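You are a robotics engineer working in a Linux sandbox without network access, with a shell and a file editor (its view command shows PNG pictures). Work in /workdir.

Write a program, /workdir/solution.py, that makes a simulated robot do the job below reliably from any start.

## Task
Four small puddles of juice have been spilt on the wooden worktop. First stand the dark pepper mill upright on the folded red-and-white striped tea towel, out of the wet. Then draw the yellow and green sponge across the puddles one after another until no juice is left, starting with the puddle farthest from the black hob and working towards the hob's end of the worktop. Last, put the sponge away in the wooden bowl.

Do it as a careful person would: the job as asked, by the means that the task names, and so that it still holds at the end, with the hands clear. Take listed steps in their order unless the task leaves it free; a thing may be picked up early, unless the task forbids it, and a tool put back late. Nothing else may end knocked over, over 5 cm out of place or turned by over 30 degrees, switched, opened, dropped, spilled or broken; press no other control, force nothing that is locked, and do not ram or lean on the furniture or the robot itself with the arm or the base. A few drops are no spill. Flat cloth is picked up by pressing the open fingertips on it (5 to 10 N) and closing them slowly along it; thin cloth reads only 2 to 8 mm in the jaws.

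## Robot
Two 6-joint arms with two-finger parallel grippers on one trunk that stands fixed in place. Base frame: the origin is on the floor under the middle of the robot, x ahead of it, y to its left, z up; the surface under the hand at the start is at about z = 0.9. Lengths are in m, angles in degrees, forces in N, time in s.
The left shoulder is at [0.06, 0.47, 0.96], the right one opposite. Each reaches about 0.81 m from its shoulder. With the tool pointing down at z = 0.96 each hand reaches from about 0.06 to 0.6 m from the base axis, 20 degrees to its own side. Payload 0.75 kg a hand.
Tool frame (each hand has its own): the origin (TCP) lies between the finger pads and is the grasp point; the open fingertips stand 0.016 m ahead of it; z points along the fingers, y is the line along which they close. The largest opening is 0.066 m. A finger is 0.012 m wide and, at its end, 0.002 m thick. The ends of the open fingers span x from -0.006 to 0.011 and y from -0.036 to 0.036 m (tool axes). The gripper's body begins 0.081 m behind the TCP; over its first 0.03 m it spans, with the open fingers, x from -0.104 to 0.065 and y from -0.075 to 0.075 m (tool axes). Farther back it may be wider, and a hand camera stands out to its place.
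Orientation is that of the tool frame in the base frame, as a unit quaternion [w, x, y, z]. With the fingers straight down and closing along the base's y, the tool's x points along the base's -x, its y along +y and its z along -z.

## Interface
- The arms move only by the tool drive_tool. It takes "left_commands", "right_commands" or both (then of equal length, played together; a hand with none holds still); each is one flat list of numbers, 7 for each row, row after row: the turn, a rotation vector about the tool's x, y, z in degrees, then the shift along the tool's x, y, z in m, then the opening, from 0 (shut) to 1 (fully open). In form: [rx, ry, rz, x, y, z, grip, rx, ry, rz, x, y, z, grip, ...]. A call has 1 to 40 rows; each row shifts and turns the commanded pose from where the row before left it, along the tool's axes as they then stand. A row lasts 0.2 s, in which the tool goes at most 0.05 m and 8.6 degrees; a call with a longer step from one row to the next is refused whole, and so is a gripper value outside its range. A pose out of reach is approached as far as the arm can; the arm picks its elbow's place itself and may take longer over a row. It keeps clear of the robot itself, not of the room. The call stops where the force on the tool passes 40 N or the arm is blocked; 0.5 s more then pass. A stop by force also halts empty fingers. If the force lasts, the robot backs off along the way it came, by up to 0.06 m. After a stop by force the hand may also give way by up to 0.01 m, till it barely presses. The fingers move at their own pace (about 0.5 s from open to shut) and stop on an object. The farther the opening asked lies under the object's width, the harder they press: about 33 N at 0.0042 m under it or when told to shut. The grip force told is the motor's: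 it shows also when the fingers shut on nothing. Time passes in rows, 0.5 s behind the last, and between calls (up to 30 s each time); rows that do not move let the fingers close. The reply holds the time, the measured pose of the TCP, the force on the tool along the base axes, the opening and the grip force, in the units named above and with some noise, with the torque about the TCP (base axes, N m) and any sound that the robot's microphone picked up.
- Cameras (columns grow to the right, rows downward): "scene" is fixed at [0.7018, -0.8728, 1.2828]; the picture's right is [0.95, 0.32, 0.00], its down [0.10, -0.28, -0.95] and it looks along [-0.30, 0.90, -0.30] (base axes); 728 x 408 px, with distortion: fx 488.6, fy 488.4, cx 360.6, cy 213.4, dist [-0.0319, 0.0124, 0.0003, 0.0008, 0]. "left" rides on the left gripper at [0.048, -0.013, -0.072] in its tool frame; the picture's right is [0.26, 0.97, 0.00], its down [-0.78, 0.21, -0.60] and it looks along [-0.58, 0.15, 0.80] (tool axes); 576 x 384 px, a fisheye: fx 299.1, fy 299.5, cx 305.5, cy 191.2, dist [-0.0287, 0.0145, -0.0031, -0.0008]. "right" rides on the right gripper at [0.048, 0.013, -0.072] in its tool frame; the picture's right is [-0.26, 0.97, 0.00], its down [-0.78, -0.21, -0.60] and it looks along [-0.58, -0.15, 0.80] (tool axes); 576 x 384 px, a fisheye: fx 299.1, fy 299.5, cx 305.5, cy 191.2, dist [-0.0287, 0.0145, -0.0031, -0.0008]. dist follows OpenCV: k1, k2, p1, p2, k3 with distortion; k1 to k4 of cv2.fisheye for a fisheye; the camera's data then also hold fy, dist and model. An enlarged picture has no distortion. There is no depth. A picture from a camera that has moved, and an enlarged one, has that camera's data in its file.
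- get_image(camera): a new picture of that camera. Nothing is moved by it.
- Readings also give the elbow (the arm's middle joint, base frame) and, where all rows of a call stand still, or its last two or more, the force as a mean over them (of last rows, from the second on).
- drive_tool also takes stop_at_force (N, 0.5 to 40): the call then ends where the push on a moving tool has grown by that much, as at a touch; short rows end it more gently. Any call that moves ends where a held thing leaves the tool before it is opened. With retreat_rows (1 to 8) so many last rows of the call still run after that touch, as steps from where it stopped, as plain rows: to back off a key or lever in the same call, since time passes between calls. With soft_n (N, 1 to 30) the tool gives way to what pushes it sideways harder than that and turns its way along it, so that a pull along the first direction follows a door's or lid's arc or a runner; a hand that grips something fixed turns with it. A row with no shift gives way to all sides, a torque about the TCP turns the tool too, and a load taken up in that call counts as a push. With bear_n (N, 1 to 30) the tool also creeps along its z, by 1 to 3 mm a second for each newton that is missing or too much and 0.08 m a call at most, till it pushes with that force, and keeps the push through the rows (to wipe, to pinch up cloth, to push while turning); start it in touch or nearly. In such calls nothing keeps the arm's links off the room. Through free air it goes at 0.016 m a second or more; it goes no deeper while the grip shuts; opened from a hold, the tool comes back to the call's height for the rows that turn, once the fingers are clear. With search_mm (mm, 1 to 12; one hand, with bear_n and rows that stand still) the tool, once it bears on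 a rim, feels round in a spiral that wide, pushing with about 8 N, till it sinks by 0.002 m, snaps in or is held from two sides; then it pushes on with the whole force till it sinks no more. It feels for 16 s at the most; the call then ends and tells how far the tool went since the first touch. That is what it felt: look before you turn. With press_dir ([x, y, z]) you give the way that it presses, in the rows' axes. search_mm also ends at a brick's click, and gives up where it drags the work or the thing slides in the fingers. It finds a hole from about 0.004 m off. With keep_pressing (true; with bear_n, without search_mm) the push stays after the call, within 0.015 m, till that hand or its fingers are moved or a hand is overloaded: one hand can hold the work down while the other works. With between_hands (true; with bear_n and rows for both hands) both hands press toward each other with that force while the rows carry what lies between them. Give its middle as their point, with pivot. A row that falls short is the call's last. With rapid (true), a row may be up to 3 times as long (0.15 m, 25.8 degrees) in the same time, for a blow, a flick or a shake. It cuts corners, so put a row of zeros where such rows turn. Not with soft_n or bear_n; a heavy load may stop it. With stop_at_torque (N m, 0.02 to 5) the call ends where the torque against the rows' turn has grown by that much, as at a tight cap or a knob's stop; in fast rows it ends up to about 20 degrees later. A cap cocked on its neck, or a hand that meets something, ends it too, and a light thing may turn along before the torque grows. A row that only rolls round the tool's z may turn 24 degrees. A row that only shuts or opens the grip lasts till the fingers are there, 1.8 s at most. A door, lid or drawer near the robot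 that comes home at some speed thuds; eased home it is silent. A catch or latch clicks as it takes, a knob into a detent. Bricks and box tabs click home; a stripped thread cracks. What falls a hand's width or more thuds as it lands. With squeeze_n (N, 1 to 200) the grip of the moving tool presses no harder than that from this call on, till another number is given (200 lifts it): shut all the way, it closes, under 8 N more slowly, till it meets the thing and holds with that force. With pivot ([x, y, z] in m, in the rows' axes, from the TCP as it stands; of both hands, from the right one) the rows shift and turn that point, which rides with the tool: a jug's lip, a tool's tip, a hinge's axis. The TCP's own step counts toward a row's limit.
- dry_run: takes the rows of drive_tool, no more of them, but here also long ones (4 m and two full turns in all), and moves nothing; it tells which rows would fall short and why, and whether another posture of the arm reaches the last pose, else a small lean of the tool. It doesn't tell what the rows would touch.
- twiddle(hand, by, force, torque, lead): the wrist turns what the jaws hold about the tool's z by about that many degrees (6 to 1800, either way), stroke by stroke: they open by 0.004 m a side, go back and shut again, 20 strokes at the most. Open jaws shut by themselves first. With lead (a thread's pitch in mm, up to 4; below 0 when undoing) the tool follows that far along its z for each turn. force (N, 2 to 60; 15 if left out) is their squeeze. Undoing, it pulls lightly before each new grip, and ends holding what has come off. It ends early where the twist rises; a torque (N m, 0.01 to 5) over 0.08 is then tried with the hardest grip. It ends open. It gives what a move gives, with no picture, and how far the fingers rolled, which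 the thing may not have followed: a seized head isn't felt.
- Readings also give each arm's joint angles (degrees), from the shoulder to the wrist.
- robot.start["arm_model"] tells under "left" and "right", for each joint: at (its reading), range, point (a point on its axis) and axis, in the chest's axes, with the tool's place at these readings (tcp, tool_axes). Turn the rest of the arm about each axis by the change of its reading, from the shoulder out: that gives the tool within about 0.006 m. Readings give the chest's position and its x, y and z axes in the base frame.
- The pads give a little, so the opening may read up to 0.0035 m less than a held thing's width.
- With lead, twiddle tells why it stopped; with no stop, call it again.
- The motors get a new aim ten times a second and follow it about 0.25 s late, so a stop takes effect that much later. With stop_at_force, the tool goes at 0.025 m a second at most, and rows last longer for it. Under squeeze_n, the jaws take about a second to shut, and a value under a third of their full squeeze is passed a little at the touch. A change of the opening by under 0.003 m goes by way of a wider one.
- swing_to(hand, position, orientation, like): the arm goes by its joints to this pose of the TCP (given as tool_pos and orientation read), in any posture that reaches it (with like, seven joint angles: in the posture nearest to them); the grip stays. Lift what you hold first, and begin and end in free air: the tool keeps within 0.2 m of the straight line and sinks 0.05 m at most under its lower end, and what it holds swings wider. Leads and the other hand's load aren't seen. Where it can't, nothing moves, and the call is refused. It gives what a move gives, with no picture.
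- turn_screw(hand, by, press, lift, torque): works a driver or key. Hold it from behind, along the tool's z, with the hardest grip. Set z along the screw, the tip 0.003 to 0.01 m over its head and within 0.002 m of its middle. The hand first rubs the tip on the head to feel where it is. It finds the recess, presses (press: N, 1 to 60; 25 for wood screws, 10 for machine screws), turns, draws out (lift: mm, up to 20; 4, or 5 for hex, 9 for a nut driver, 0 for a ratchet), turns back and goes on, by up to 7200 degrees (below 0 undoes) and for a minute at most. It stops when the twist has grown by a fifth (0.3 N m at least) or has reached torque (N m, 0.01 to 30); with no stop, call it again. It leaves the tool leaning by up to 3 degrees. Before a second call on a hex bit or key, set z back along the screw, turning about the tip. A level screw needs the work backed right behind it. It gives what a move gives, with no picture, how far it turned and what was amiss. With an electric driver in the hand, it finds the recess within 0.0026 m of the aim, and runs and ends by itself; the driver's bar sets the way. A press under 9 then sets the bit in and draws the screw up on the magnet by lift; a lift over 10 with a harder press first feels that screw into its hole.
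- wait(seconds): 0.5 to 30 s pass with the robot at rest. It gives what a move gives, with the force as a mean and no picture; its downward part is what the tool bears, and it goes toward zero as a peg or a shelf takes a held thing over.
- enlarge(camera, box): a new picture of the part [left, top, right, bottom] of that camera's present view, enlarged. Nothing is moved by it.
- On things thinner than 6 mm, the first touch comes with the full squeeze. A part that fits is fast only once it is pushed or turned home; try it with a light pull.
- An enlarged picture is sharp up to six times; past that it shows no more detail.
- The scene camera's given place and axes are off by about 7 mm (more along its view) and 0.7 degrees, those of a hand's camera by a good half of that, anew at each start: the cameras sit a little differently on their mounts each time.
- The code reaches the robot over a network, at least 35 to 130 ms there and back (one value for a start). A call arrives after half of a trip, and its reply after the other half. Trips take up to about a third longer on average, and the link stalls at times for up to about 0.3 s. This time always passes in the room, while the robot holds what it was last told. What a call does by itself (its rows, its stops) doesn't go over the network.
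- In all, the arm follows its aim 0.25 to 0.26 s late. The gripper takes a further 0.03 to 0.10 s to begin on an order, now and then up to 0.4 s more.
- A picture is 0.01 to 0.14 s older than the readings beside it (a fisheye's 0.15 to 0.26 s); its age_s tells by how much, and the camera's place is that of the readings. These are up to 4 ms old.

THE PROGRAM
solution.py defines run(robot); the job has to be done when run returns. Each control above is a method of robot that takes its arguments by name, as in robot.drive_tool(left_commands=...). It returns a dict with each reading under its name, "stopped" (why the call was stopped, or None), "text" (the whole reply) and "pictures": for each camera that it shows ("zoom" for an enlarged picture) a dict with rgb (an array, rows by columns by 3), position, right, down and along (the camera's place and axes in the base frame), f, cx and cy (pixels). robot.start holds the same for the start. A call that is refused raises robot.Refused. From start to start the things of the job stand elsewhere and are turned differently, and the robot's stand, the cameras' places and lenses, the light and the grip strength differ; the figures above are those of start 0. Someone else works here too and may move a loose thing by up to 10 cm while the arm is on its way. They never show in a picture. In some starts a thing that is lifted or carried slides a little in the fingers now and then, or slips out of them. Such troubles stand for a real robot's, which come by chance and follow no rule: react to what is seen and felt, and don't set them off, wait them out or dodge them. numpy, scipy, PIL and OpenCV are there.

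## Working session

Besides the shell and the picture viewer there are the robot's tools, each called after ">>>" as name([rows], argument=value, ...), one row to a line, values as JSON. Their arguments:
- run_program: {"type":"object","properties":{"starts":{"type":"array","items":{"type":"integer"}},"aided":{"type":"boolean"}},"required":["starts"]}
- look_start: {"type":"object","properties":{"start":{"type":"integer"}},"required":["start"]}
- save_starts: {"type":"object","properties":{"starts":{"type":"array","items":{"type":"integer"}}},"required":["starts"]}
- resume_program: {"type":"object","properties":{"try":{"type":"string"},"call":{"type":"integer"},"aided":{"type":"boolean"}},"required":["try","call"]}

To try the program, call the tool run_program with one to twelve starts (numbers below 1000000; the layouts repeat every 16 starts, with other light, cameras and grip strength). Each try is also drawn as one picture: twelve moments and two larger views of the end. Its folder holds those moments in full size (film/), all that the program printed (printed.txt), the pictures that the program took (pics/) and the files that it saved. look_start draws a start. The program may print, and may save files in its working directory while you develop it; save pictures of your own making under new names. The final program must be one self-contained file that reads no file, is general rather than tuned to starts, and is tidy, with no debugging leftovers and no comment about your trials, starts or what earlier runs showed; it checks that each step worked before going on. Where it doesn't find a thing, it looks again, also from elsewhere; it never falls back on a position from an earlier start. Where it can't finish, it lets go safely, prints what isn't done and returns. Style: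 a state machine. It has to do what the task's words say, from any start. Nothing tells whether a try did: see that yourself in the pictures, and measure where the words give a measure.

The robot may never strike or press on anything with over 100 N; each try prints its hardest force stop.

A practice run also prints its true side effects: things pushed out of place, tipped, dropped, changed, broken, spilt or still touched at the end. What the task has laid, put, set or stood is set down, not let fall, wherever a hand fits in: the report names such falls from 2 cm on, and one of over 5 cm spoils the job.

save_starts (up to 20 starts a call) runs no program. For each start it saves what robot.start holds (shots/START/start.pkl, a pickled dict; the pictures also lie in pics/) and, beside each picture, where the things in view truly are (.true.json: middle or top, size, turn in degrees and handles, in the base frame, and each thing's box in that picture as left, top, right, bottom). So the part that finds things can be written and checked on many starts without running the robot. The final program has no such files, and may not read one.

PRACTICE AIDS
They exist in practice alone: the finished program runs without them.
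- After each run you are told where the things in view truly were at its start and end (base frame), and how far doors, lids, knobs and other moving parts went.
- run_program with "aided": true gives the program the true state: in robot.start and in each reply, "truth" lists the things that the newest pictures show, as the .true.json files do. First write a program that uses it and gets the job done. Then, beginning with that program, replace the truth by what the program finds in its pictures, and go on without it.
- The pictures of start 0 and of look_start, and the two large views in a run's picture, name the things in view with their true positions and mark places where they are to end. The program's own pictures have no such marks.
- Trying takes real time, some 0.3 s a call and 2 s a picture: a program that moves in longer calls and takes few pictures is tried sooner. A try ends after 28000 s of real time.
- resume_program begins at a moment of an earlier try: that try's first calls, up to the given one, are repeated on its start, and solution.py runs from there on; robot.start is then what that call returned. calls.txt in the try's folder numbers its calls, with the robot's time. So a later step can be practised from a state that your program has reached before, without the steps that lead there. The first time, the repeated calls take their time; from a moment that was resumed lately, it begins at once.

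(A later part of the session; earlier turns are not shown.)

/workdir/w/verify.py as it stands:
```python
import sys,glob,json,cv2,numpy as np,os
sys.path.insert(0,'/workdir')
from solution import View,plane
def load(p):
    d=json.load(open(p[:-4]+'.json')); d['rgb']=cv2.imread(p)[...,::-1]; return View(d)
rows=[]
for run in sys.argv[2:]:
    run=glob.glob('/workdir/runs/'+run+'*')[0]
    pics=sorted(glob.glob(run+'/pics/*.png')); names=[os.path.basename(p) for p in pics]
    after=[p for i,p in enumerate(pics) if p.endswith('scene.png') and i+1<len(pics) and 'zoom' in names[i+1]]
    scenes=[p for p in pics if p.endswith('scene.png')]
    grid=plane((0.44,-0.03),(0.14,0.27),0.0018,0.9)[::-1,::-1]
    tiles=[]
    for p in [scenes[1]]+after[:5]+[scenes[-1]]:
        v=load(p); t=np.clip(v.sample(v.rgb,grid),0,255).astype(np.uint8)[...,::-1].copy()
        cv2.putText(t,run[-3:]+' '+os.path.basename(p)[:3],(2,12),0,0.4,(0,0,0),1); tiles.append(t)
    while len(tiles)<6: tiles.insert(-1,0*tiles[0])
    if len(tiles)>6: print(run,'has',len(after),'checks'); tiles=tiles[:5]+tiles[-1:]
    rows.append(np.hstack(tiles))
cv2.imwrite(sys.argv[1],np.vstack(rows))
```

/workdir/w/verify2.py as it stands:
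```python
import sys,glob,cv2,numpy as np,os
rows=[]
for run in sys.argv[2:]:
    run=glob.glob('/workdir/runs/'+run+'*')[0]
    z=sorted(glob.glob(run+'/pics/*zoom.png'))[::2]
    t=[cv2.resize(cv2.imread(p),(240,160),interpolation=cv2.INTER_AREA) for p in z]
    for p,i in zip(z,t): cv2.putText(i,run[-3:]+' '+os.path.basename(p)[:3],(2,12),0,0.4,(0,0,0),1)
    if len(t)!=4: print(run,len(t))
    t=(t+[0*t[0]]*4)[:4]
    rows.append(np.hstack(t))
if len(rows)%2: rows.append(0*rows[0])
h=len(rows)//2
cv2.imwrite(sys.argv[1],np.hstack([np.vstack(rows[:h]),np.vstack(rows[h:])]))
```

>>> run_program(starts=[400,401,402,403,404,405,406,407,408,409,410,411])

```text
start 400: the program ran to its end; ended at 342 s after 177 calls; force stops 0; side effects: none; picture: runs/055_start400/film.png
truly, at the start (base frame, m): pepper mill middle [0.632, 0.222, 0.937], turned -40.0 degrees; folded tea towel middle [0.445, 0.328, 0.908], turned -1.0 degrees; sponge middle [0.632, -0.012, 0.916]; wooden bowl middle [0.581, -0.324, 0.931], turned -74.0 degrees
truly, at the end (base frame, m): pepper mill middle [0.451, 0.324, 0.954], turned -36.0 degrees; folded tea towel middle [0.445, 0.328, 0.908], turned 0.0 degrees; sponge middle [0.58, -0.323, 0.937]; wooden bowl middle [0.581, -0.324, 0.931], turned -74.0 degrees; head of the pepper mill middle [0.451, 0.324, 1.021], turned to -0.0 degrees (shut 0.0, open 360.0); top of the pepper mill middle [0.451, 0.324, 0.989], turned -36.0 degrees; kitchen scale tare button middle [0.584, -0.575, 0.919], slid to -0.0 (shut 0.0, open 0.002)
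truly, parts that move: head of the pepper mill turns from 0 (shut) to 360 (open) degrees: 0 at the start, 0 to 0 on the way, -0 at the end; kitchen scale tare button slides from 0 (shut) to 2 (open) mm: -0 at the start, -0 to -0 on the way, -0 at the end; right double base unit door turns from 0 (shut) to 108 (open) degrees: 0 at the start, 0 to 0 on the way, 0 at the end
grip_sponge: a finger caught on the sponge's edge
Done.

start 401: the program ran to its end; ended at 326 s after 166 calls; force stops 0; side effects: none; picture: runs/055_start401/film.png
truly, at the start (base frame, m): pepper mill middle [0.632, 0.172, 0.937], turned -40.0 degrees; folded tea towel middle [0.466, 0.298, 0.908], turned -144.0 degrees; sponge middle [0.607, -0.064, 0.916]; wooden bowl middle [0.625, -0.279, 0.931], turned 102.0 degrees
truly, at the end (base frame, m): pepper mill middle [0.472, 0.295, 0.954], turned -36.0 degrees; folded tea towel middle [0.466, 0.298, 0.908], turned -144.0 degrees; sponge middle [0.626, -0.28, 0.937]; wooden bowl middle [0.625, -0.279, 0.931], turned 102.0 degrees; head of the pepper mill middle [0.472, 0.295, 1.021], turned to -0.0 degrees (shut 0.0, open 360.0); kitchen scale tare button middle [0.584, -0.625, 0.919], slid to -0.0 (shut 0.0, open 0.002)
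truly, parts that move: kitchen scale tare button slides from 0 (shut) to 2 (open) mm: -0 at the start, -0 to -0 on the way, -0 at the end; head of the pepper mill turns from 0 (shut) to 360 (open) degrees: 0 at the start, 0 to 0 on the way, -0 at the end; right double base unit door turns from 0 (shut) to 108 (open) degrees: 0 at the start, 0 to 0 on the way, 0 at the end
Done.

start 402: the program ran to its end; ended at 351 s after 182 calls; force stops 0; side effects: none; picture: runs/055_start402/film.png
truly, at the start (base frame, m): pepper mill middle [0.582, 0.272, 0.937], turned -40.0 degrees; folded tea towel middle [0.314, 0.436, 0.908], turned 119.0 degrees; sponge middle [0.534, 0.118, 0.916]; wooden bowl middle [0.508, -0.27, 0.931], turned 150.0 degrees; kitchen scale tare button middle [0.534, -0.525, 0.919], slid to -0.0 (shut 0.0, open 0.002); kitchen scale middle [0.62, -0.47, 0.909], turned -90.0 degrees; ramekin middle [0.57, -0.66, 0.923], turned -90.0 degrees
truly, at the end (base frame, m): pepper mill middle [0.319, 0.44, 0.954], turned -26.0 degrees; folded tea towel middle [0.314, 0.436, 0.908], turned 119.0 degrees; sponge middle [0.506, -0.271, 0.937]; wooden bowl middle [0.508, -0.27, 0.931], turned 150.0 degrees; head of the pepper mill middle [0.319, 0.44, 1.021], turned to 0.0 degrees (shut 0.0, open 360.0); kitchen scale tare button middle [0.534, -0.525, 0.919], slid to -0.0 (shut 0.0, open 0.002); ramekin middle [0.57, -0.66, 0.923], turned -90.0 degrees; kitchen scale middle [0.62, -0.47, 0.909], turned -90.0 degrees
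truly, parts that move: kitchen scale tare button slides from 0 (shut) to 2 (open) mm: -0 at the start, -0 to -0 on the way, -0 at the end; head of the pepper mill turns from 0 (shut) to 360 (open) degrees: 0 at the start, 0 to 0 on the way, 0 at the end; right double base unit door turns from 0 (shut) to 108 (open) degrees: 0 at the start, 0 to 0 on the way, 0 at the end
Done.

start 403: the program ran to its end; ended at 324 s after 174 calls; force stops 0; side effects: none; picture: runs/055_start403/film.png
truly, at the start (base frame, m): pepper mill middle [0.582, 0.122, 0.937], turned -40.0 degrees; folded tea towel middle [0.386, 0.285, 0.908], turned -151.0 degrees; sponge middle [0.581, -0.177, 0.916]; wooden bowl middle [0.566, -0.352, 0.931], turned -99.0 degrees; head of the pepper mill middle [0.582, 0.122, 1.004], turned to 0.0 degrees (shut 0.0, open 360.0)
truly, at the end (base frame, m): pepper mill middle [0.388, 0.281, 0.954], turned -37.0 degrees; folded tea towel middle [0.386, 0.285, 0.908], turned -151.0 degrees; sponge middle [0.568, -0.351, 0.937]; wooden bowl middle [0.566, -0.352, 0.931], turned -99.0 degrees; head of the pepper mill middle [0.388, 0.281, 1.021], turned to -0.0 degrees (shut 0.0, open 360.0); kitchen scale tare button middle [0.534, -0.675, 0.919], slid to -0.0 (shut 0.0, open 0.002)
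truly, parts that move: head of the pepper mill turns from 0 (shut) to 360 (open) degrees: 0 at the start, 0 to 0 on the way, -0 at the end; kitchen scale tare button slides from 0 (shut) to 2 (open) mm: -0 at the start, -0 to -0 on the way, -0 at the end; right double base unit door turns from 0 (shut) to 108 (open) degrees: 0 at the start, 0 to 0 on the way, 0 at the end
Done.

start 404: the program ran to its end; ended at 344 s after 180 calls; force stops 0; side effects: none; picture: runs/055_start404/film.png
truly, at the start (base frame, m): pepper mill middle [0.582, 0.272, 0.937], turned -40.0 degrees; folded tea towel middle [0.395, 0.482, 0.908], turned 166.0 degrees; sponge middle [0.596, -0.048, 0.916]; wooden bowl middle [0.572, -0.246, 0.931], turned -86.0 degrees
truly, at the end (base frame, m): pepper mill middle [0.397, 0.479, 0.954], turned -18.0 degrees; folded tea towel middle [0.395, 0.482, 0.908], turned 166.0 degrees; sponge middle [0.571, -0.248, 0.937]; wooden bowl middle [0.572, -0.246, 0.931], turned -86.0 degrees; head of the pepper mill middle [0.397, 0.479, 1.021], turned to 0.0 degrees (shut 0.0, open 360.0); kitchen scale tare button middle [0.534, -0.525, 0.919], slid to -0.0 (shut 0.0, open 0.002); ramekin middle [0.57, -0.66, 0.923], turned -90.0 degrees; kitchen scale middle [0.62, -0.47, 0.909], turned -90.0 degrees
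truly, parts that move: head of the pepper mill turns from 0 (shut) to 360 (open) degrees: 0 at the start, 0 to 0 on the way, 0 at the end; kitchen scale tare button slides from 0 (shut) to 2 (open) mm: -0 at the start, -0 to -0 on the way, -0 at the end; right double base unit door turns from 0 (shut) to 108 (open) degrees: 0 at the start, 0 to 0 on the way, 0 at the end
Done.

start 405: the program ran to its end; ended at 317 s after 163 calls; force stops 0; side effects: none; picture: runs/055_start405/film.png
truly, at the start (base frame, m): pepper mill middle [0.582, 0.222, 0.937], turned -40.0 degrees; folded tea towel middle [0.403, 0.397, 0.908], turned 19.0 degrees; sponge middle [0.551, 0.038, 0.916]; wooden bowl middle [0.509, -0.316, 0.931], turned 138.0 degrees
truly, at the end (base frame, m): pepper mill middle [0.409, 0.393, 0.954], turned -27.0 degrees; folded tea towel middle [0.403, 0.397, 0.908], turned 19.0 degrees; sponge middle [0.506, -0.317, 0.937]; wooden bowl middle [0.509, -0.316, 0.931], turned 138.0 degrees; head of the pepper mill middle [0.409, 0.393, 1.021], turned to 0.0 degrees (shut 0.0, open 360.0); kitchen scale tare button middle [0.534, -0.575, 0.919], slid to -0.0 (shut 0.0, open 0.002); kitchen scale middle [0.62, -0.52, 0.909], turned -90.0 degrees
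truly, parts that move: head of the pepper mill turns from 0 (shut) to 360 (open) degrees: 0 at the start, 0 to 0 on the way, 0 at the end; kitchen scale tare button slides from 0 (shut) to 2 (open) mm: -0 at the start, -0 to -0 on the way, -0 at the end; right double base unit door turns from 0 (shut) to 108 (open) degrees: 0 at the start, 0 to 0 on the way, 0 at the end
Done.

start 406: the program ran to its end; ended at 343 s after 181 calls; force stops 0; side effects: none; picture: runs/055_start406/film.png
truly, at the start (base frame, m): pepper mill middle [0.632, 0.172, 0.937], turned -40.0 degrees; folded tea towel middle [0.355, 0.323, 0.908], turned -15.0 degrees; sponge middle [0.64, 0.052, 0.916]; wooden bowl middle [0.618, -0.358, 0.931], turned -88.0 degrees
truly, at the end (base frame, m): pepper mill middle [0.362, 0.319, 0.954], turned -39.0 degrees; folded tea towel middle [0.355, 0.323, 0.908], turned -15.0 degrees; sponge middle [0.619, -0.359, 0.937]; wooden bowl middle [0.618, -0.358, 0.931], turned -88.0 degrees; head of the pepper mill middle [0.362, 0.319, 1.021], turned to 0.0 degrees (shut 0.0, open 360.0); kitchen scale tare button middle [0.584, -0.625, 0.919], slid to -0.0 (shut 0.0, open 0.002)
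truly, parts that move: kitchen scale tare button slides from 0 (shut) to 2 (open) mm: -0 at the start, -0 to -0 on the way, -0 at the end; head of the pepper mill turns from 0 (shut) to 360 (open) degrees: 0 at the start, 0 to 0 on the way, 0 at the end; right double base unit door turns from 0 (shut) to 108 (open) degrees: 0 at the start, 0 to 0 on the way, 0 at the end; top drawer slides from 0 (shut) to 495 (open) mm: 0 at the start, 0 to 0 on the way, 0 at the end
Done.

start 407: the program ran to its end; ended at 342 s after 170 calls; force stops 0; side effects: none; picture: runs/055_start407/film.png
truly, at the start (base frame, m): pepper mill middle [0.582, 0.222, 0.937], turned -40.0 degrees; folded tea towel middle [0.423, 0.383, 0.908], turned 159.0 degrees; sponge middle [0.577, -0.051, 0.916]; wooden bowl middle [0.585, -0.23, 0.931], turned -90.0 degrees
truly, at the end (base frame, m): pepper mill middle [0.425, 0.38, 0.954], turned -28.0 degrees; folded tea towel middle [0.423, 0.383, 0.908], turned 159.0 degrees; sponge middle [0.583, -0.23, 0.937]; wooden bowl middle [0.585, -0.23, 0.931], turned -90.0 degrees; head of the pepper mill middle [0.425, 0.38, 1.021], turned to -0.0 degrees (shut 0.0, open 360.0); kitchen scale tare button middle [0.534, -0.575, 0.919], slid to -0.0 (shut 0.0, open 0.002); kitchen scale middle [0.62, -0.52, 0.909], turned -90.0 degrees; ramekin middle [0.57, -0.71, 0.923], turned -90.0 degrees
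truly, parts that move: head of the pepper mill turns from 0 (shut) to 360 (open) degrees: 0 at the start, 0 to 0 on the way, -0 at the end; kitchen scale tare button slides from 0 (shut) to 2 (open) mm: -0 at the start, -0 to -0 on the way, -0 at the end; right double base unit door turns from 0 (shut) to 108 (open) degrees: 0 at the start, 0 to 0 on the way, 0 at the end
Done.

start 408: the program ran to its end; ended at 299 s after 158 calls; force stops 0; side effects: none; picture: runs/055_start408/film.png
truly, at the start (base frame, m): pepper mill middle [0.582, 0.122, 0.937], turned -40.0 degrees; folded tea towel middle [0.401, 0.2, 0.908], turned 118.0 degrees; sponge middle [0.622, -0.183, 0.916]; wooden bowl middle [0.575, -0.37, 0.931], turned -173.0 degrees; head of the pepper mill middle [0.582, 0.122, 1.004], turned to 0.0 degrees (shut 0.0, open 360.0)
truly, at the end (base frame, m): pepper mill middle [0.398, 0.199, 0.954], turned -46.0 degrees; folded tea towel middle [0.401, 0.2, 0.908], turned 118.0 degrees; sponge middle [0.574, -0.371, 0.937]; wooden bowl middle [0.575, -0.37, 0.931], turned -173.0 degrees; head of the pepper mill middle [0.398, 0.199, 1.021], turned to -0.0 degrees (shut 0.0, open 360.0); kitchen scale tare button middle [0.534, -0.675, 0.919], slid to -0.0 (shut 0.0, open 0.002)
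truly, parts that move: head of the pepper mill turns from 0 (shut) to 360 (open) degrees: 0 at the start, 0 to 0 on the way, -0 at the end; kitchen scale tare button slides from 0 (shut) to 2 (open) mm: -0 at the start, -0 to -0 on the way, -0 at the end; right double base unit door turns from 0 (shut) to 108 (open) degrees: 0 at the start, 0 to 0 on the way, 0 at the end
Done.

start 409: the program ran to its end; ended at 349 s after 173 calls; force stops 0; side effects: none; picture: runs/055_start409/film.png
truly, at the start (base frame, m): pepper mill middle [0.582, 0.122, 0.937], turned -40.0 degrees; folded tea towel middle [0.409, 0.296, 0.908], turned 23.0 degrees; sponge middle [0.563, -0.11, 0.916]; wooden bowl middle [0.471, -0.399, 0.931], turned -3.0 degrees; head of the pepper mill middle [0.582, 0.122, 1.004], turned to 0.0 degrees (shut 0.0, open 360.0)
truly, at the end (base frame, m): pepper mill middle [0.415, 0.294, 0.954], turned -34.0 degrees; folded tea towel middle [0.409, 0.296, 0.908], turned 23.0 degrees; sponge middle [0.473, -0.4, 0.937]; wooden bowl middle [0.471, -0.399, 0.931], turned -3.0 degrees; head of the pepper mill middle [0.415, 0.294, 1.021], turned to -0.0 degrees (shut 0.0, open 360.0); kitchen scale tare button middle [0.534, -0.675, 0.919], slid to -0.0 (shut 0.0, open 0.002)
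truly, parts that move: head of the pepper mill turns from 0 (shut) to 360 (open) degrees: 0 at the start, 0 to 0 on the way, -0 at the end; kitchen scale tare button slides from 0 (shut) to 2 (open) mm: -0 at the start, -0 to -0 on the way, -0 at the end; right double base unit door turns from 0 (shut) to 108 (open) degrees: 0 at the start, 0 to 0 on the way, 0 at the end
Done.

start 410: the program ran to its end; ended at 321 s after 173 calls; force stops 0; side effects: none; picture: runs/055_start410/film.png
truly, at the start (base frame, m): pepper mill middle [0.582, 0.222, 0.937], turned -40.0 degrees; folded tea towel middle [0.335, 0.4, 0.908], turned -99.0 degrees; sponge middle [0.541, -0.086, 0.916]; wooden bowl middle [0.489, -0.314, 0.931], turned 101.0 degrees
truly, at the end (base frame, m): pepper mill middle [0.343, 0.399, 0.954], turned -29.0 degrees; folded tea towel middle [0.335, 0.4, 0.908], turned -99.0 degrees; sponge middle [0.491, -0.314, 0.937]; wooden bowl middle [0.489, -0.314, 0.931], turned 101.0 degrees; head of the pepper mill middle [0.343, 0.399, 1.021], turned to 0.0 degrees (shut 0.0, open 360.0); kitchen scale tare button middle [0.534, -0.575, 0.919], slid to -0.0 (shut 0.0, open 0.002); kitchen scale middle [0.62, -0.52, 0.909], turned -90.0 degrees; ramekin middle [0.57, -0.71, 0.923], turned -90.0 degrees
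truly, parts that move: head of the pepper mill turns from 0 (shut) to 360 (open) degrees: 0 at the start, 0 to 0 on the way, 0 at the end; kitchen scale tare button slides from 0 (shut) to 2 (open) mm: -0 at the start, -0 to -0 on the way, -0 at the end; right double base unit door turns from 0 (shut) to 108 (open) degrees: 0 at the start, 0 to 0 on the way, 0 at the end
Done.

start 411: the program ran to its end; ended at 316 s after 166 calls; force stops 0; side effects: none; picture: runs/055_start411/film.png
truly, at the start (base frame, m): pepper mill middle [0.582, 0.272, 0.937], turned -40.0 degrees; folded tea towel middle [0.357, 0.408, 0.908], turned -158.0 degrees; sponge middle [0.618, 0.003, 0.916]; wooden bowl middle [0.584, -0.244, 0.931], turned -89.0 degrees; kitchen scale tare button middle [0.534, -0.525, 0.919], slid to -0.0 (shut 0.0, open 0.002); kitchen scale middle [0.62, -0.47, 0.909], turned -90.0 degrees; ramekin middle [0.57, -0.66, 0.923], turned -90.0 degrees
truly, at the end (base frame, m): pepper mill middle [0.363, 0.405, 0.954], turned -31.0 degrees; folded tea towel middle [0.357, 0.408, 0.908], turned -158.0 degrees; sponge middle [0.575, -0.242, 0.94]; wooden bowl middle [0.584, -0.244, 0.931], turned -89.0 degrees; head of the pepper mill middle [0.363, 0.405, 1.021], turned to -0.0 degrees (shut 0.0, open 360.0); kitchen scale tare button middle [0.534, -0.525, 0.919], slid to -0.0 (shut 0.0, open 0.002); ramekin middle [0.57, -0.66, 0.923], turned -90.0 degrees; kitchen scale middle [0.62, -0.47, 0.909], turned -90.0 degrees
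truly, parts that move: kitchen scale tare button slides from 0 (shut) to 2 (open) mm: -0 at the start, -0 to -0 on the way, -0 at the end; head of the pepper mill turns from 0 (shut) to 360 (open) degrees: 0 at the start, 0 to 0 on the way, -0 at the end; right double base unit door turns from 0 (shut) to 108 (open) degrees: 0 at the start, 0 to 0 on the way, 0 at the end
Done.
```

```bash
cd /workdir; md5sum solution.py w/final_v2.py; python3 w/verify.py w/a.png 055_start4{00..11}; python3 w/verify2.py w/b.png 055_start4{00..11}; python3 -c "
from PIL import Image
for n in 'ab': print(Image.open('w/%s.png'%n).size)"
```

```text
0c484f2a0c5dbb5c06ff6f55c38e3d6e  solution.py
0c484f2a0c5dbb5c06ff6f55c38e3d6e  w/final_v2.py
(1806, 1884)
(1920, 960)
```

```bash
cd /workdir; wc solution.py; cat solution.py | sed -n 1,420p
```

```text
 1663  9238 79465 solution.py
"""Stand the pepper mill on the tea towel, wipe up the juice and put the sponge in the bowl."""
from collections import Counter
from contextlib import suppress
from functools import cached_property
from itertools import combinations, product
from typing import Callable, NamedTuple

import cv2
import numpy as np
from scipy.ndimage import binary_fill_holes
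from scipy.optimize import least_squares
from scipy.spatial import KDTree
from scipy.spatial.transform import Rotation

UP = np.array([0.0, 0.0, 1.0])
TOP = 0.9                                       # height of the worktop
WORK_CENTRE, WORK_REACH = (0.5, 0.0), (0.35, 0.66)  # the part of it that the arms can get at

ROW_TIME, OPENING = 0.2, 0.066


# ---------------------------------------------------------------- geometry

def unit(v):
    return v / np.linalg.norm(v, axis=-1, keepdims=True)


def level(angle):
    """The level unit vector with that heading (degrees)."""
    return np.array([np.cos(np.radians(angle)), np.sin(np.radians(angle)), 0.0])


def heading_of(v):
    return float(np.degrees(np.arctan2(v[1], v[0])))


def wrapped(angle, period=360.0):
    return (angle + period / 2) % period - period / 2


def span(a, b):
    """The level distance between two points."""
    return float(np.hypot(a[0] - b[0], a[1] - b[1]))


def at_height(point, z):
    return np.array([point[0], point[1], z], float)


def turn(vector):
    return Rotation.from_rotvec(vector).as_matrix()


def turn_of(matrix):
    return Rotation.from_matrix(matrix).as_rotvec()


class Pose(NamedTuple):
    p: np.ndarray
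    R: np.ndarray

    @staticmethod
    def aimed(point, heading, tilt):
        """A tool pose: jaws level, fingers leaning by tilt from straight down toward heading."""
        axes = Rotation.from_euler("ZY", [heading, 180 - tilt], degrees=True).as_matrix()
        return Pose(np.array(point, float), axes)

    @property
    def heading(self):
        return heading_of(np.cross(self.R[:, 1], UP))

    @property
    def tilt(self):
        return float(np.degrees(np.arctan2(self.R[:, 2] @ level(self.heading), -self.R[2, 2])))

    def drawn_back(self, back, up):
        return self.shifted(up * UP - back * level(self.heading))

    def __matmul__(self, other):
        return Pose(self.p + self.R @ other.p, self.R @ other.R)

    def inverse(self):
        return Pose(-self.R.T @ self.p, self.R.T)

    def place(self, points):
        return np.asarray(points, float) @ self.R.T + self.p

    def local(self, points):
        return (points - self.p) @ self.R

    def shifted(self, shift):
        return Pose(self.p + shift, self.R)

    def toward(self, other, share):
        return Pose(self.p + share * (other.p - self.p),
                    self.R @ turn(share * turn_of(self.R.T @ other.R)))

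    def apart(self, other):
        """Distance (m) and angle (degrees) to another pose."""
        angle = np.degrees(np.linalg.norm(turn_of(self.R.T @ other.R)))
        return float(np.linalg.norm(other.p - self.p)), float(angle)


class Chain:
    """An arm with a turning base, shoulder, elbow and a three-joint wrist."""

    def __init__(self, model, chest):
        points = np.array(model["point"], float)
        self.shoulder = points[1] + chest
        self.upper = np.linalg.norm(points[3] - points[1])
        self.fore = np.linalg.norm(points[5] - points[3])
        self.hand = np.linalg.norm(model["tcp"] - points[5])

    def wrist(self, pose):
        return pose.p - self.hand * pose.R[:, 2]

    def stretch(self, pose):
        return float(np.linalg.norm(self.wrist(pose) - self.shoulder))

    def drawn_in(self, pose, stretch):
        """The pose, moved toward the shoulder if it stretches the arm farther than this."""
        return pose.shifted(max(self.stretch(pose) - stretch, 0) * unit(self.shoulder - self.wrist(pose)))

    def posture(self, pose):
        """Angles (rad), axes and pivots of the six joints that give this tool pose."""
        wrist = self.wrist(pose)
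        line = wrist - self.shoulder
        a, b = self.upper, self.fore
        c = np.clip(np.linalg.norm(line), 0.02, a + b - 1e-6)
        yaw = np.arctan2(line[1], line[0])
        out = level(np.degrees(yaw))
        across = np.cross(UP, out)
        rise = np.arctan2(line[2], line @ out) + np.arccos((a * a + c * c - b * b) / (2 * a * c))
        elbow = self.shoulder + a * (np.cos(rise) * out + np.sin(rise) * UP)
        forearm, fingers = unit(wrist - elbow), pose.R[:, 2]
        hinge = unit(np.cross(forearm, fingers))

        def about(axis, u, v):
            return np.arctan2(np.cross(u, v) @ axis, u @ v)

        angles = np.array([yaw, np.pi / 2 - rise, np.arccos((c * c - a * a - b * b) / (2 * a * b)),
                           about(forearm, across, hinge), about(hinge, forearm, fingers),
                           about(fingers, hinge, pose.R[:, 1])])
        axes = np.array([UP, across, across, forearm, hinge, fingers])
        return angles, axes, np.array([self.shoulder, self.shoulder, elbow, wrist, wrist, wrist])

    def bent(self, pose, change, posture=None):
        """The tool pose after the joints have turned by change (rad)."""
        _, axes, pivots = posture or self.posture(pose)
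        p, R = pose
        for step, pivot in zip(turn(axes * change[:, None])[::-1], pivots[::-1]):
            p, R = pivot + step @ (p - pivot), step @ R
        return Pose(p, R)


# ---------------------------------------------------------------- pictures

class View:
    """A picture with its lens and the camera's pose, as given and as corrected."""

    def __init__(self, picture):
        self.rgb = np.ascontiguousarray(picture["rgb"])
        u, _, v = np.linalg.svd(np.array([picture[k] for k in ("right", "down", "along")], float).T)
        self.given = self.pose = Pose(np.array(picture["position"], float), u @ v)
        self.focal = np.array([picture["f"], picture.get("fy", picture["f"])])
        self.centre = np.array([picture["cx"], picture["cy"]])
        self.fisheye = picture.get("model") == "fisheye"
        self.dist = np.array(picture.get("dist", [0.0] * 5), float)
        self.blind = np.zeros(self.rgb.shape[:2], bool)
        smooth = cv2.GaussianBlur(self.rgb.astype(np.float32), (0, 0), 0.8) + 1.0
        self.red, self.green, self.blue = cv2.split(smooth)

    def lens(self, points):
        """Pixels of points given in the camera's frame; far outside for those it cannot see."""
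        x, y, z = np.moveaxis(points, -1, 0)
        k = self.dist
        if self.fisheye:
            radius = np.hypot(x, y) + 1e-9
            angle = np.arctan2(radius, z)
            t = angle * angle
            scale = angle * (1 + t * (k[0] + t * (k[1] + t * (k[2] + t * k[3])))) / radius
            x, y, seen = x * scale, y * scale, angle < 1.3
        else:
            depth = np.maximum(z, 1e-3)
            x, y = x / depth, y / depth
            seen = (z > 1e-3) & (x * x + y * y < 2)
            t = np.minimum(x * x + y * y, 2)
            scale = 1 + t * (k[0] + t * (k[1] + t * k[4]))
            x, y = (x * scale + 2 * k[2] * x * y + k[3] * (t + 2 * x * x),
                    y * scale + 2 * k[3] * x * y + k[2] * (t + 2 * y * y))
        return np.where(seen[..., None], np.stack([x, y], -1) * self.focal + self.centre, -1e3)

    def pixels(self, points):
        return self.lens(self.pose.local(points))

    def sample(self, image, points, outside=0.0):
        """Values of an image of this picture's size at the pixels of points (rows x columns x 3)."""
        where = self.pixels(points).astype(np.float32)
        parts = [cv2.remap(image.astype(np.float32), where[i:i + 30000], None, cv2.INTER_LINEAR,
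                           borderMode=cv2.BORDER_CONSTANT, borderValue=outside)
                 for i in range(0, len(where), 30000)]
        return np.concatenate(parts)

    def sees(self, points):
        return self.sample(~self.blind, points) > 0.99

    def hide(self, points, radii):
        """Disregard what lies behind these balls."""
        mask = self.blind.astype(np.uint8)
        sizes = radii / np.linalg.norm(points - self.pose.p, axis=1) * self.focal[0]
        for (u, v), size in zip(self.pixels(points).tolist(), sizes):
            cv2.circle(mask, (round(u), round(v)), int(min(size, 400)), 1, -1)
        self.blind = mask > 0

    def cover(self, corners):
        """Disregard what lies behind this convex body."""
        pixels = self.pixels(corners)
        pixels = pixels[pixels[:, 0] > -1e3].astype(np.int32)
        if len(pixels) > 2:
            self.blind = cv2.fillConvexPoly(self.blind.astype(np.uint8), cv2.convexHull(pixels), 1) > 0

    def box(self, point, radius):
        """The part of the picture that shows this much around a point."""
        rows, columns = self.blind.shape
        half = radius / np.linalg.norm(point - self.pose.p) * self.focal[0] * np.array([1, rows / columns])
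        half = np.minimum(half, [columns / 2, rows / 2])
        middle = np.clip(self.pixels(point), half, [columns, rows] - half)
        return np.r_[middle - half, middle + half].astype(int).tolist()

    def wood(self):
        r, g, b = self.red, self.green, self.blue
        return (r > 110) & (g > 0.5 * r) & ((g < 0.97 * r) | (r > 250)) & (b < g - 4) & (b > 0.25 * r) & ~self.blind

    @cached_property
    def tones(self):
        """Log of red, green and blue over those of the wood, which takes out light and colour cast."""
        wood = self.wood()
        if wood.sum() < 500:
            wood = ~self.blind
        paleness = 1 + max(np.median(self.blue[wood]) - 148, 0) / 60    # over-exposure washes the colours out
        return [paleness * np.log(channel / np.median(channel[wood])) for channel in (self.red, self.green, self.blue)]


def blur(image, sigma):
    return cv2.GaussianBlur(image.astype(np.float32), (0, 0), sigma)


def disc(radius):
    return cv2.getStructuringElement(cv2.MORPH_ELLIPSE, (2 * radius + 1, 2 * radius + 1))


def grown(mask, radius):
    return cv2.dilate(mask.astype(np.uint8), disc(radius)) > 0


def shrunk(mask, radius):
    return cv2.erode(mask.astype(np.uint8), disc(radius)) > 0


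def blobs(mask, least):
    """The connected parts of a mask with at least so many pixels, the largest first."""
    count, labels, stats, _ = cv2.connectedComponentsWithStats(mask.astype(np.uint8))
    order = sorted(range(1, count), key=lambda i: -stats[i, cv2.CC_STAT_AREA])
    return [labels == i for i in order if stats[i, cv2.CC_STAT_AREA] >= least]


def plane(centre, reach, step, z):
    """A square grid of points on a level plane."""
    half_x, half_y = np.broadcast_to(reach, 2)
    x, y = np.meshgrid(centre[0] + np.arange(-half_x, half_x + step / 2, step),
                       centre[1] + np.arange(-half_y, half_y + step / 2, step), indexing="ij")
    return np.stack([x, y, np.full_like(x, z)], -1)


# ---------------------------------------------------------------- the worktop's grain as a map

class Worktop:
    """A top-down mosaic of the wood grain. A picture that is laid on it gives its camera's true pose."""

    STEP = 0.0015
    PATCH = 16

    def __init__(self):
        self.points = plane(WORK_CENTRE, WORK_REACH, self.STEP, TOP)
        self.total = np.zeros(self.points.shape[:2], np.float32)
        self.count = np.zeros_like(self.total)

    def grain(self, view):
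        """The picture's grain as seen from above, evened out in contrast, and where it holds."""
        distance = np.linalg.norm(self.points - view.pose.p, axis=-1)
        sharp = distance ** 2 / max(view.pose.p[2] - TOP, 1e-3) / view.focal[0] < 0.006
        layers = np.dstack([np.log(view.green + view.blue), shrunk(view.wood(), 3)])
        shade, wood = cv2.split(view.sample(layers, self.points))
        valid = ((wood > 0.99) & sharp).astype(np.float32)

        def mean(image, sigma):
            return blur(image * valid, sigma) / (blur(valid, sigma) + 1e-6)

        detail = (mean(shade, 0.8) - mean(shade, 5)) * valid
        return np.tanh(detail / (1.5 * np.sqrt(mean(detail ** 2, 8)) + 0.0045)), valid

    def matches(self, first, second, search):
        """Places of patches of the first grain, their places in the second, and each match's weight."""
        (a, valid_a), (b, valid_b) = first, second
        half, side = self.PATCH, 2 * self.PATCH + 1
        shared = cv2.blur(valid_a * valid_b, (side, side))
        energy = cv2.boxFilter(b * b, -1, (side, side), normalize=False)
        edge, found = half + search, []
        for i, j in np.argwhere(shared[edge:-edge:half, edge:-edge:half] > 0.7) * half + edge:
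            patch = a[i - half:i + half + 1, j - half:j + half + 1]
            own = (patch * patch).sum() + 1e-6
            score = cv2.matchTemplate(b[i - edge:i + edge + 1, j - edge:j + edge + 1], patch, cv2.TM_CCORR)
            near = energy[i - search:i + search + 1, j - search:j + search + 1]
            score /= np.sqrt(own * np.maximum(0.3 * own, near))
            u, v = np.unravel_index(score.argmax(), score.shape)
            if score[u, v] < 0.55 or min(u, v) == 0 or max(u, v) == 2 * search:
                continue
            q = score[u - 1:u + 2, v - 1:v + 2]
            skew = (q[0, 2] + q[2, 0] - q[0, 0] - q[2, 2]) / 4
            curve = np.array([[2 * q[1, 1] - q[0, 1] - q[2, 1], skew], [skew, 2 * q[1, 1] - q[1, 0] - q[1, 2]]])
            if np.linalg.eigvalsh(curve)[0] < 0.003:
                continue
            fine = np.linalg.solve(curve, [(q[2, 1] - q[0, 1]) / 2, (q[1, 2] - q[1, 0]) / 2])
            if np.abs(fine).max() < 1.5:
                shift = np.append(fine + [u - search, v - search], 0) * self.STEP
                weight = np.linalg.cholesky(curve / (1.05 - q[1, 1])).T / self.STEP
                found.append((self.points[i, j], self.points[i, j] + shift, weight))
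        return found

    @staticmethod
    def adjust(poses, priors, pairs, slack):
        """Move the cameras till matched rays meet on the worktop. Returns the poses and each one's support.

        priors holds (pose, spread in m, spread in rad) for each camera, and pairs holds
        (camera, other camera, ray, other ray, weight) with the rays in the cameras' frames.
        """
        count = len(poses)
        if not pairs:
            return poses, np.zeros(count, int)
        one, two, ray_one, ray_two, weight = (np.array(column) for column in zip(*pairs))
        p, R = np.array([pose.p for pose in poses]), np.array([pose.R for pose in poses])
        prior_p, prior_R = (np.array([prior[0][k] for prior in priors]) for k in (0, 1))
        firmness = np.repeat([prior[1:] for prior in priors], 3).astype(float) ** -2
        slots = np.hstack([one[:, None] * 6 + np.arange(6), two[:, None] * 6 + np.arange(6)])

        def landing(index, rays):
            ray = np.einsum("nij,nj->ni", R[index], rays)
            ray *= ((TOP - p[index, 2]) / ray[:, 2])[:, None]
            slide = np.eye(3)[:2] - (ray[:, :2] / ray[:, 2:])[:, :, None] * UP
            swing = np.cross(np.eye(3), ray[:, None]).transpose(0, 2, 1)
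            return (p[index] + ray)[:, :2], np.concatenate([slide, slide @ swing], 2)

        for widening in np.maximum(1, np.linspace(4, -1.5, 15)):
            (a, slope_a), (b, slope_b) = landing(one, ray_one), landing(two, ray_two)
            miss = np.einsum("nij,nj->ni", weight, a - b)
            size = np.linalg.norm(miss, axis=1)
            trust = (1 + (size / (slack * widening)) ** 2) ** -2 / slack ** 2
            slope = weight @ np.concatenate([slope_a, -slope_b], 2)
            normal = np.diag(firmness)
            pull = firmness * np.hstack([p - prior_p, turn_of(R @ prior_R.transpose(0, 2, 1))]).ravel()
            np.add.at(normal, (slots[:, :, None], slots[:, None]), np.einsum("n,nki,nkj->nij", trust, slope, slope))
            np.add.at(pull, slots, np.einsum("n,nki,nk->ni", trust, slope, miss))
            step = -np.linalg.solve(normal, pull).reshape(count, 6)
            p, R = p + step[:, :3], turn(step[:, 3:]) @ R
        good = size < 0.6
        support = np.bincount(np.r_[one[good], two[good]], minlength=count)
        return [Pose(*pose) for pose in zip(p, R)], support

    def join(self, views):
        """Make the poses of overlapping views agree with one another. Returns each view's support."""
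        priors = [(view.given, 0.008, 0.06 if view.fisheye else 0.012) for view in views]
        for search, slack in ((30, 3.0), (14, 1.2), (5, 0.5)):
            grains = [self.grain(view) for view in views]
            pairs = [(i, j, views[i].pose.local(a), views[j].pose.local(b), weight)
                     for i, j in combinations(range(len(views)), 2)
                     for a, b, weight in self.matches(grains[i], grains[j], search)]
            poses, support = self.adjust([view.pose for view in views], priors, pairs, slack)
            for view, pose in zip(views, poses):
                view.pose = pose
        return support

    def add(self, view):
        grain, valid = self.grain(view)
        self.total += grain
        self.count += valid

    def locate(self, view):
        """Correct a view's roughly known pose against the mosaic. Returns whether that worked."""
        mosaic = self.total / np.maximum(self.count, 1), (self.count > 0).astype(np.float32)
        above, guess = Pose(UP * (TOP + 1), np.eye(3)), view.pose
        priors = [(guess, 0.003, 0.012), (above, 1e-7, 1e-7)]
        for search, slack in ((10, 1.0), (4, 0.4)):
            pairs = [(0, 1, view.pose.local(a), above.local(b), weight)
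                     for a, b, weight in self.matches(self.grain(view), mosaic, search)]
            (view.pose, _), support = self.adjust([view.pose, above], priors, pairs, slack)
        found = support[0] >= max(12, 0.6 * len(pairs))
        if not found:
            view.pose = guess
        return found


# ---------------------------------------------------------------- arms

class Setback(Exception):
    """A step did not work out."""


def wires(*lines):
    """Points along these lines in the tool's frame and along their mirror images in the other finger."""
    points = np.concatenate([np.linspace(a, b, 5) for line in lines for a, b in zip(line, line[1:])])
    return np.concatenate([points, points * [1, -1, 1]])


class Arm:
    """One arm, driven in true poses: its reading errors are calibrated and its friction is led."""

    TIPS = np.array([[0.0095, -0.0328, 0.016], [0.0095, 0.0328, 0.016]])  # corners the camera sees
    HAND = wires([(0.011, 0.036, 0.016), (0.02, 0.06, -0.04), (0.025, 0.072, -0.081), (0.025, 0, -0.081)],
                 [(-0.006, 0.036, 0.016), (-0.025, 0.05, -0.06), (-0.025, 0.072, -0.081), (-0.025, 0, -0.081)],
                 [(0.025, 0.072, -0.081), (0.025, 0.072, -0.111), (0.03, 0.03, -0.12), (0.03, 0.03, -0.2)],
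```

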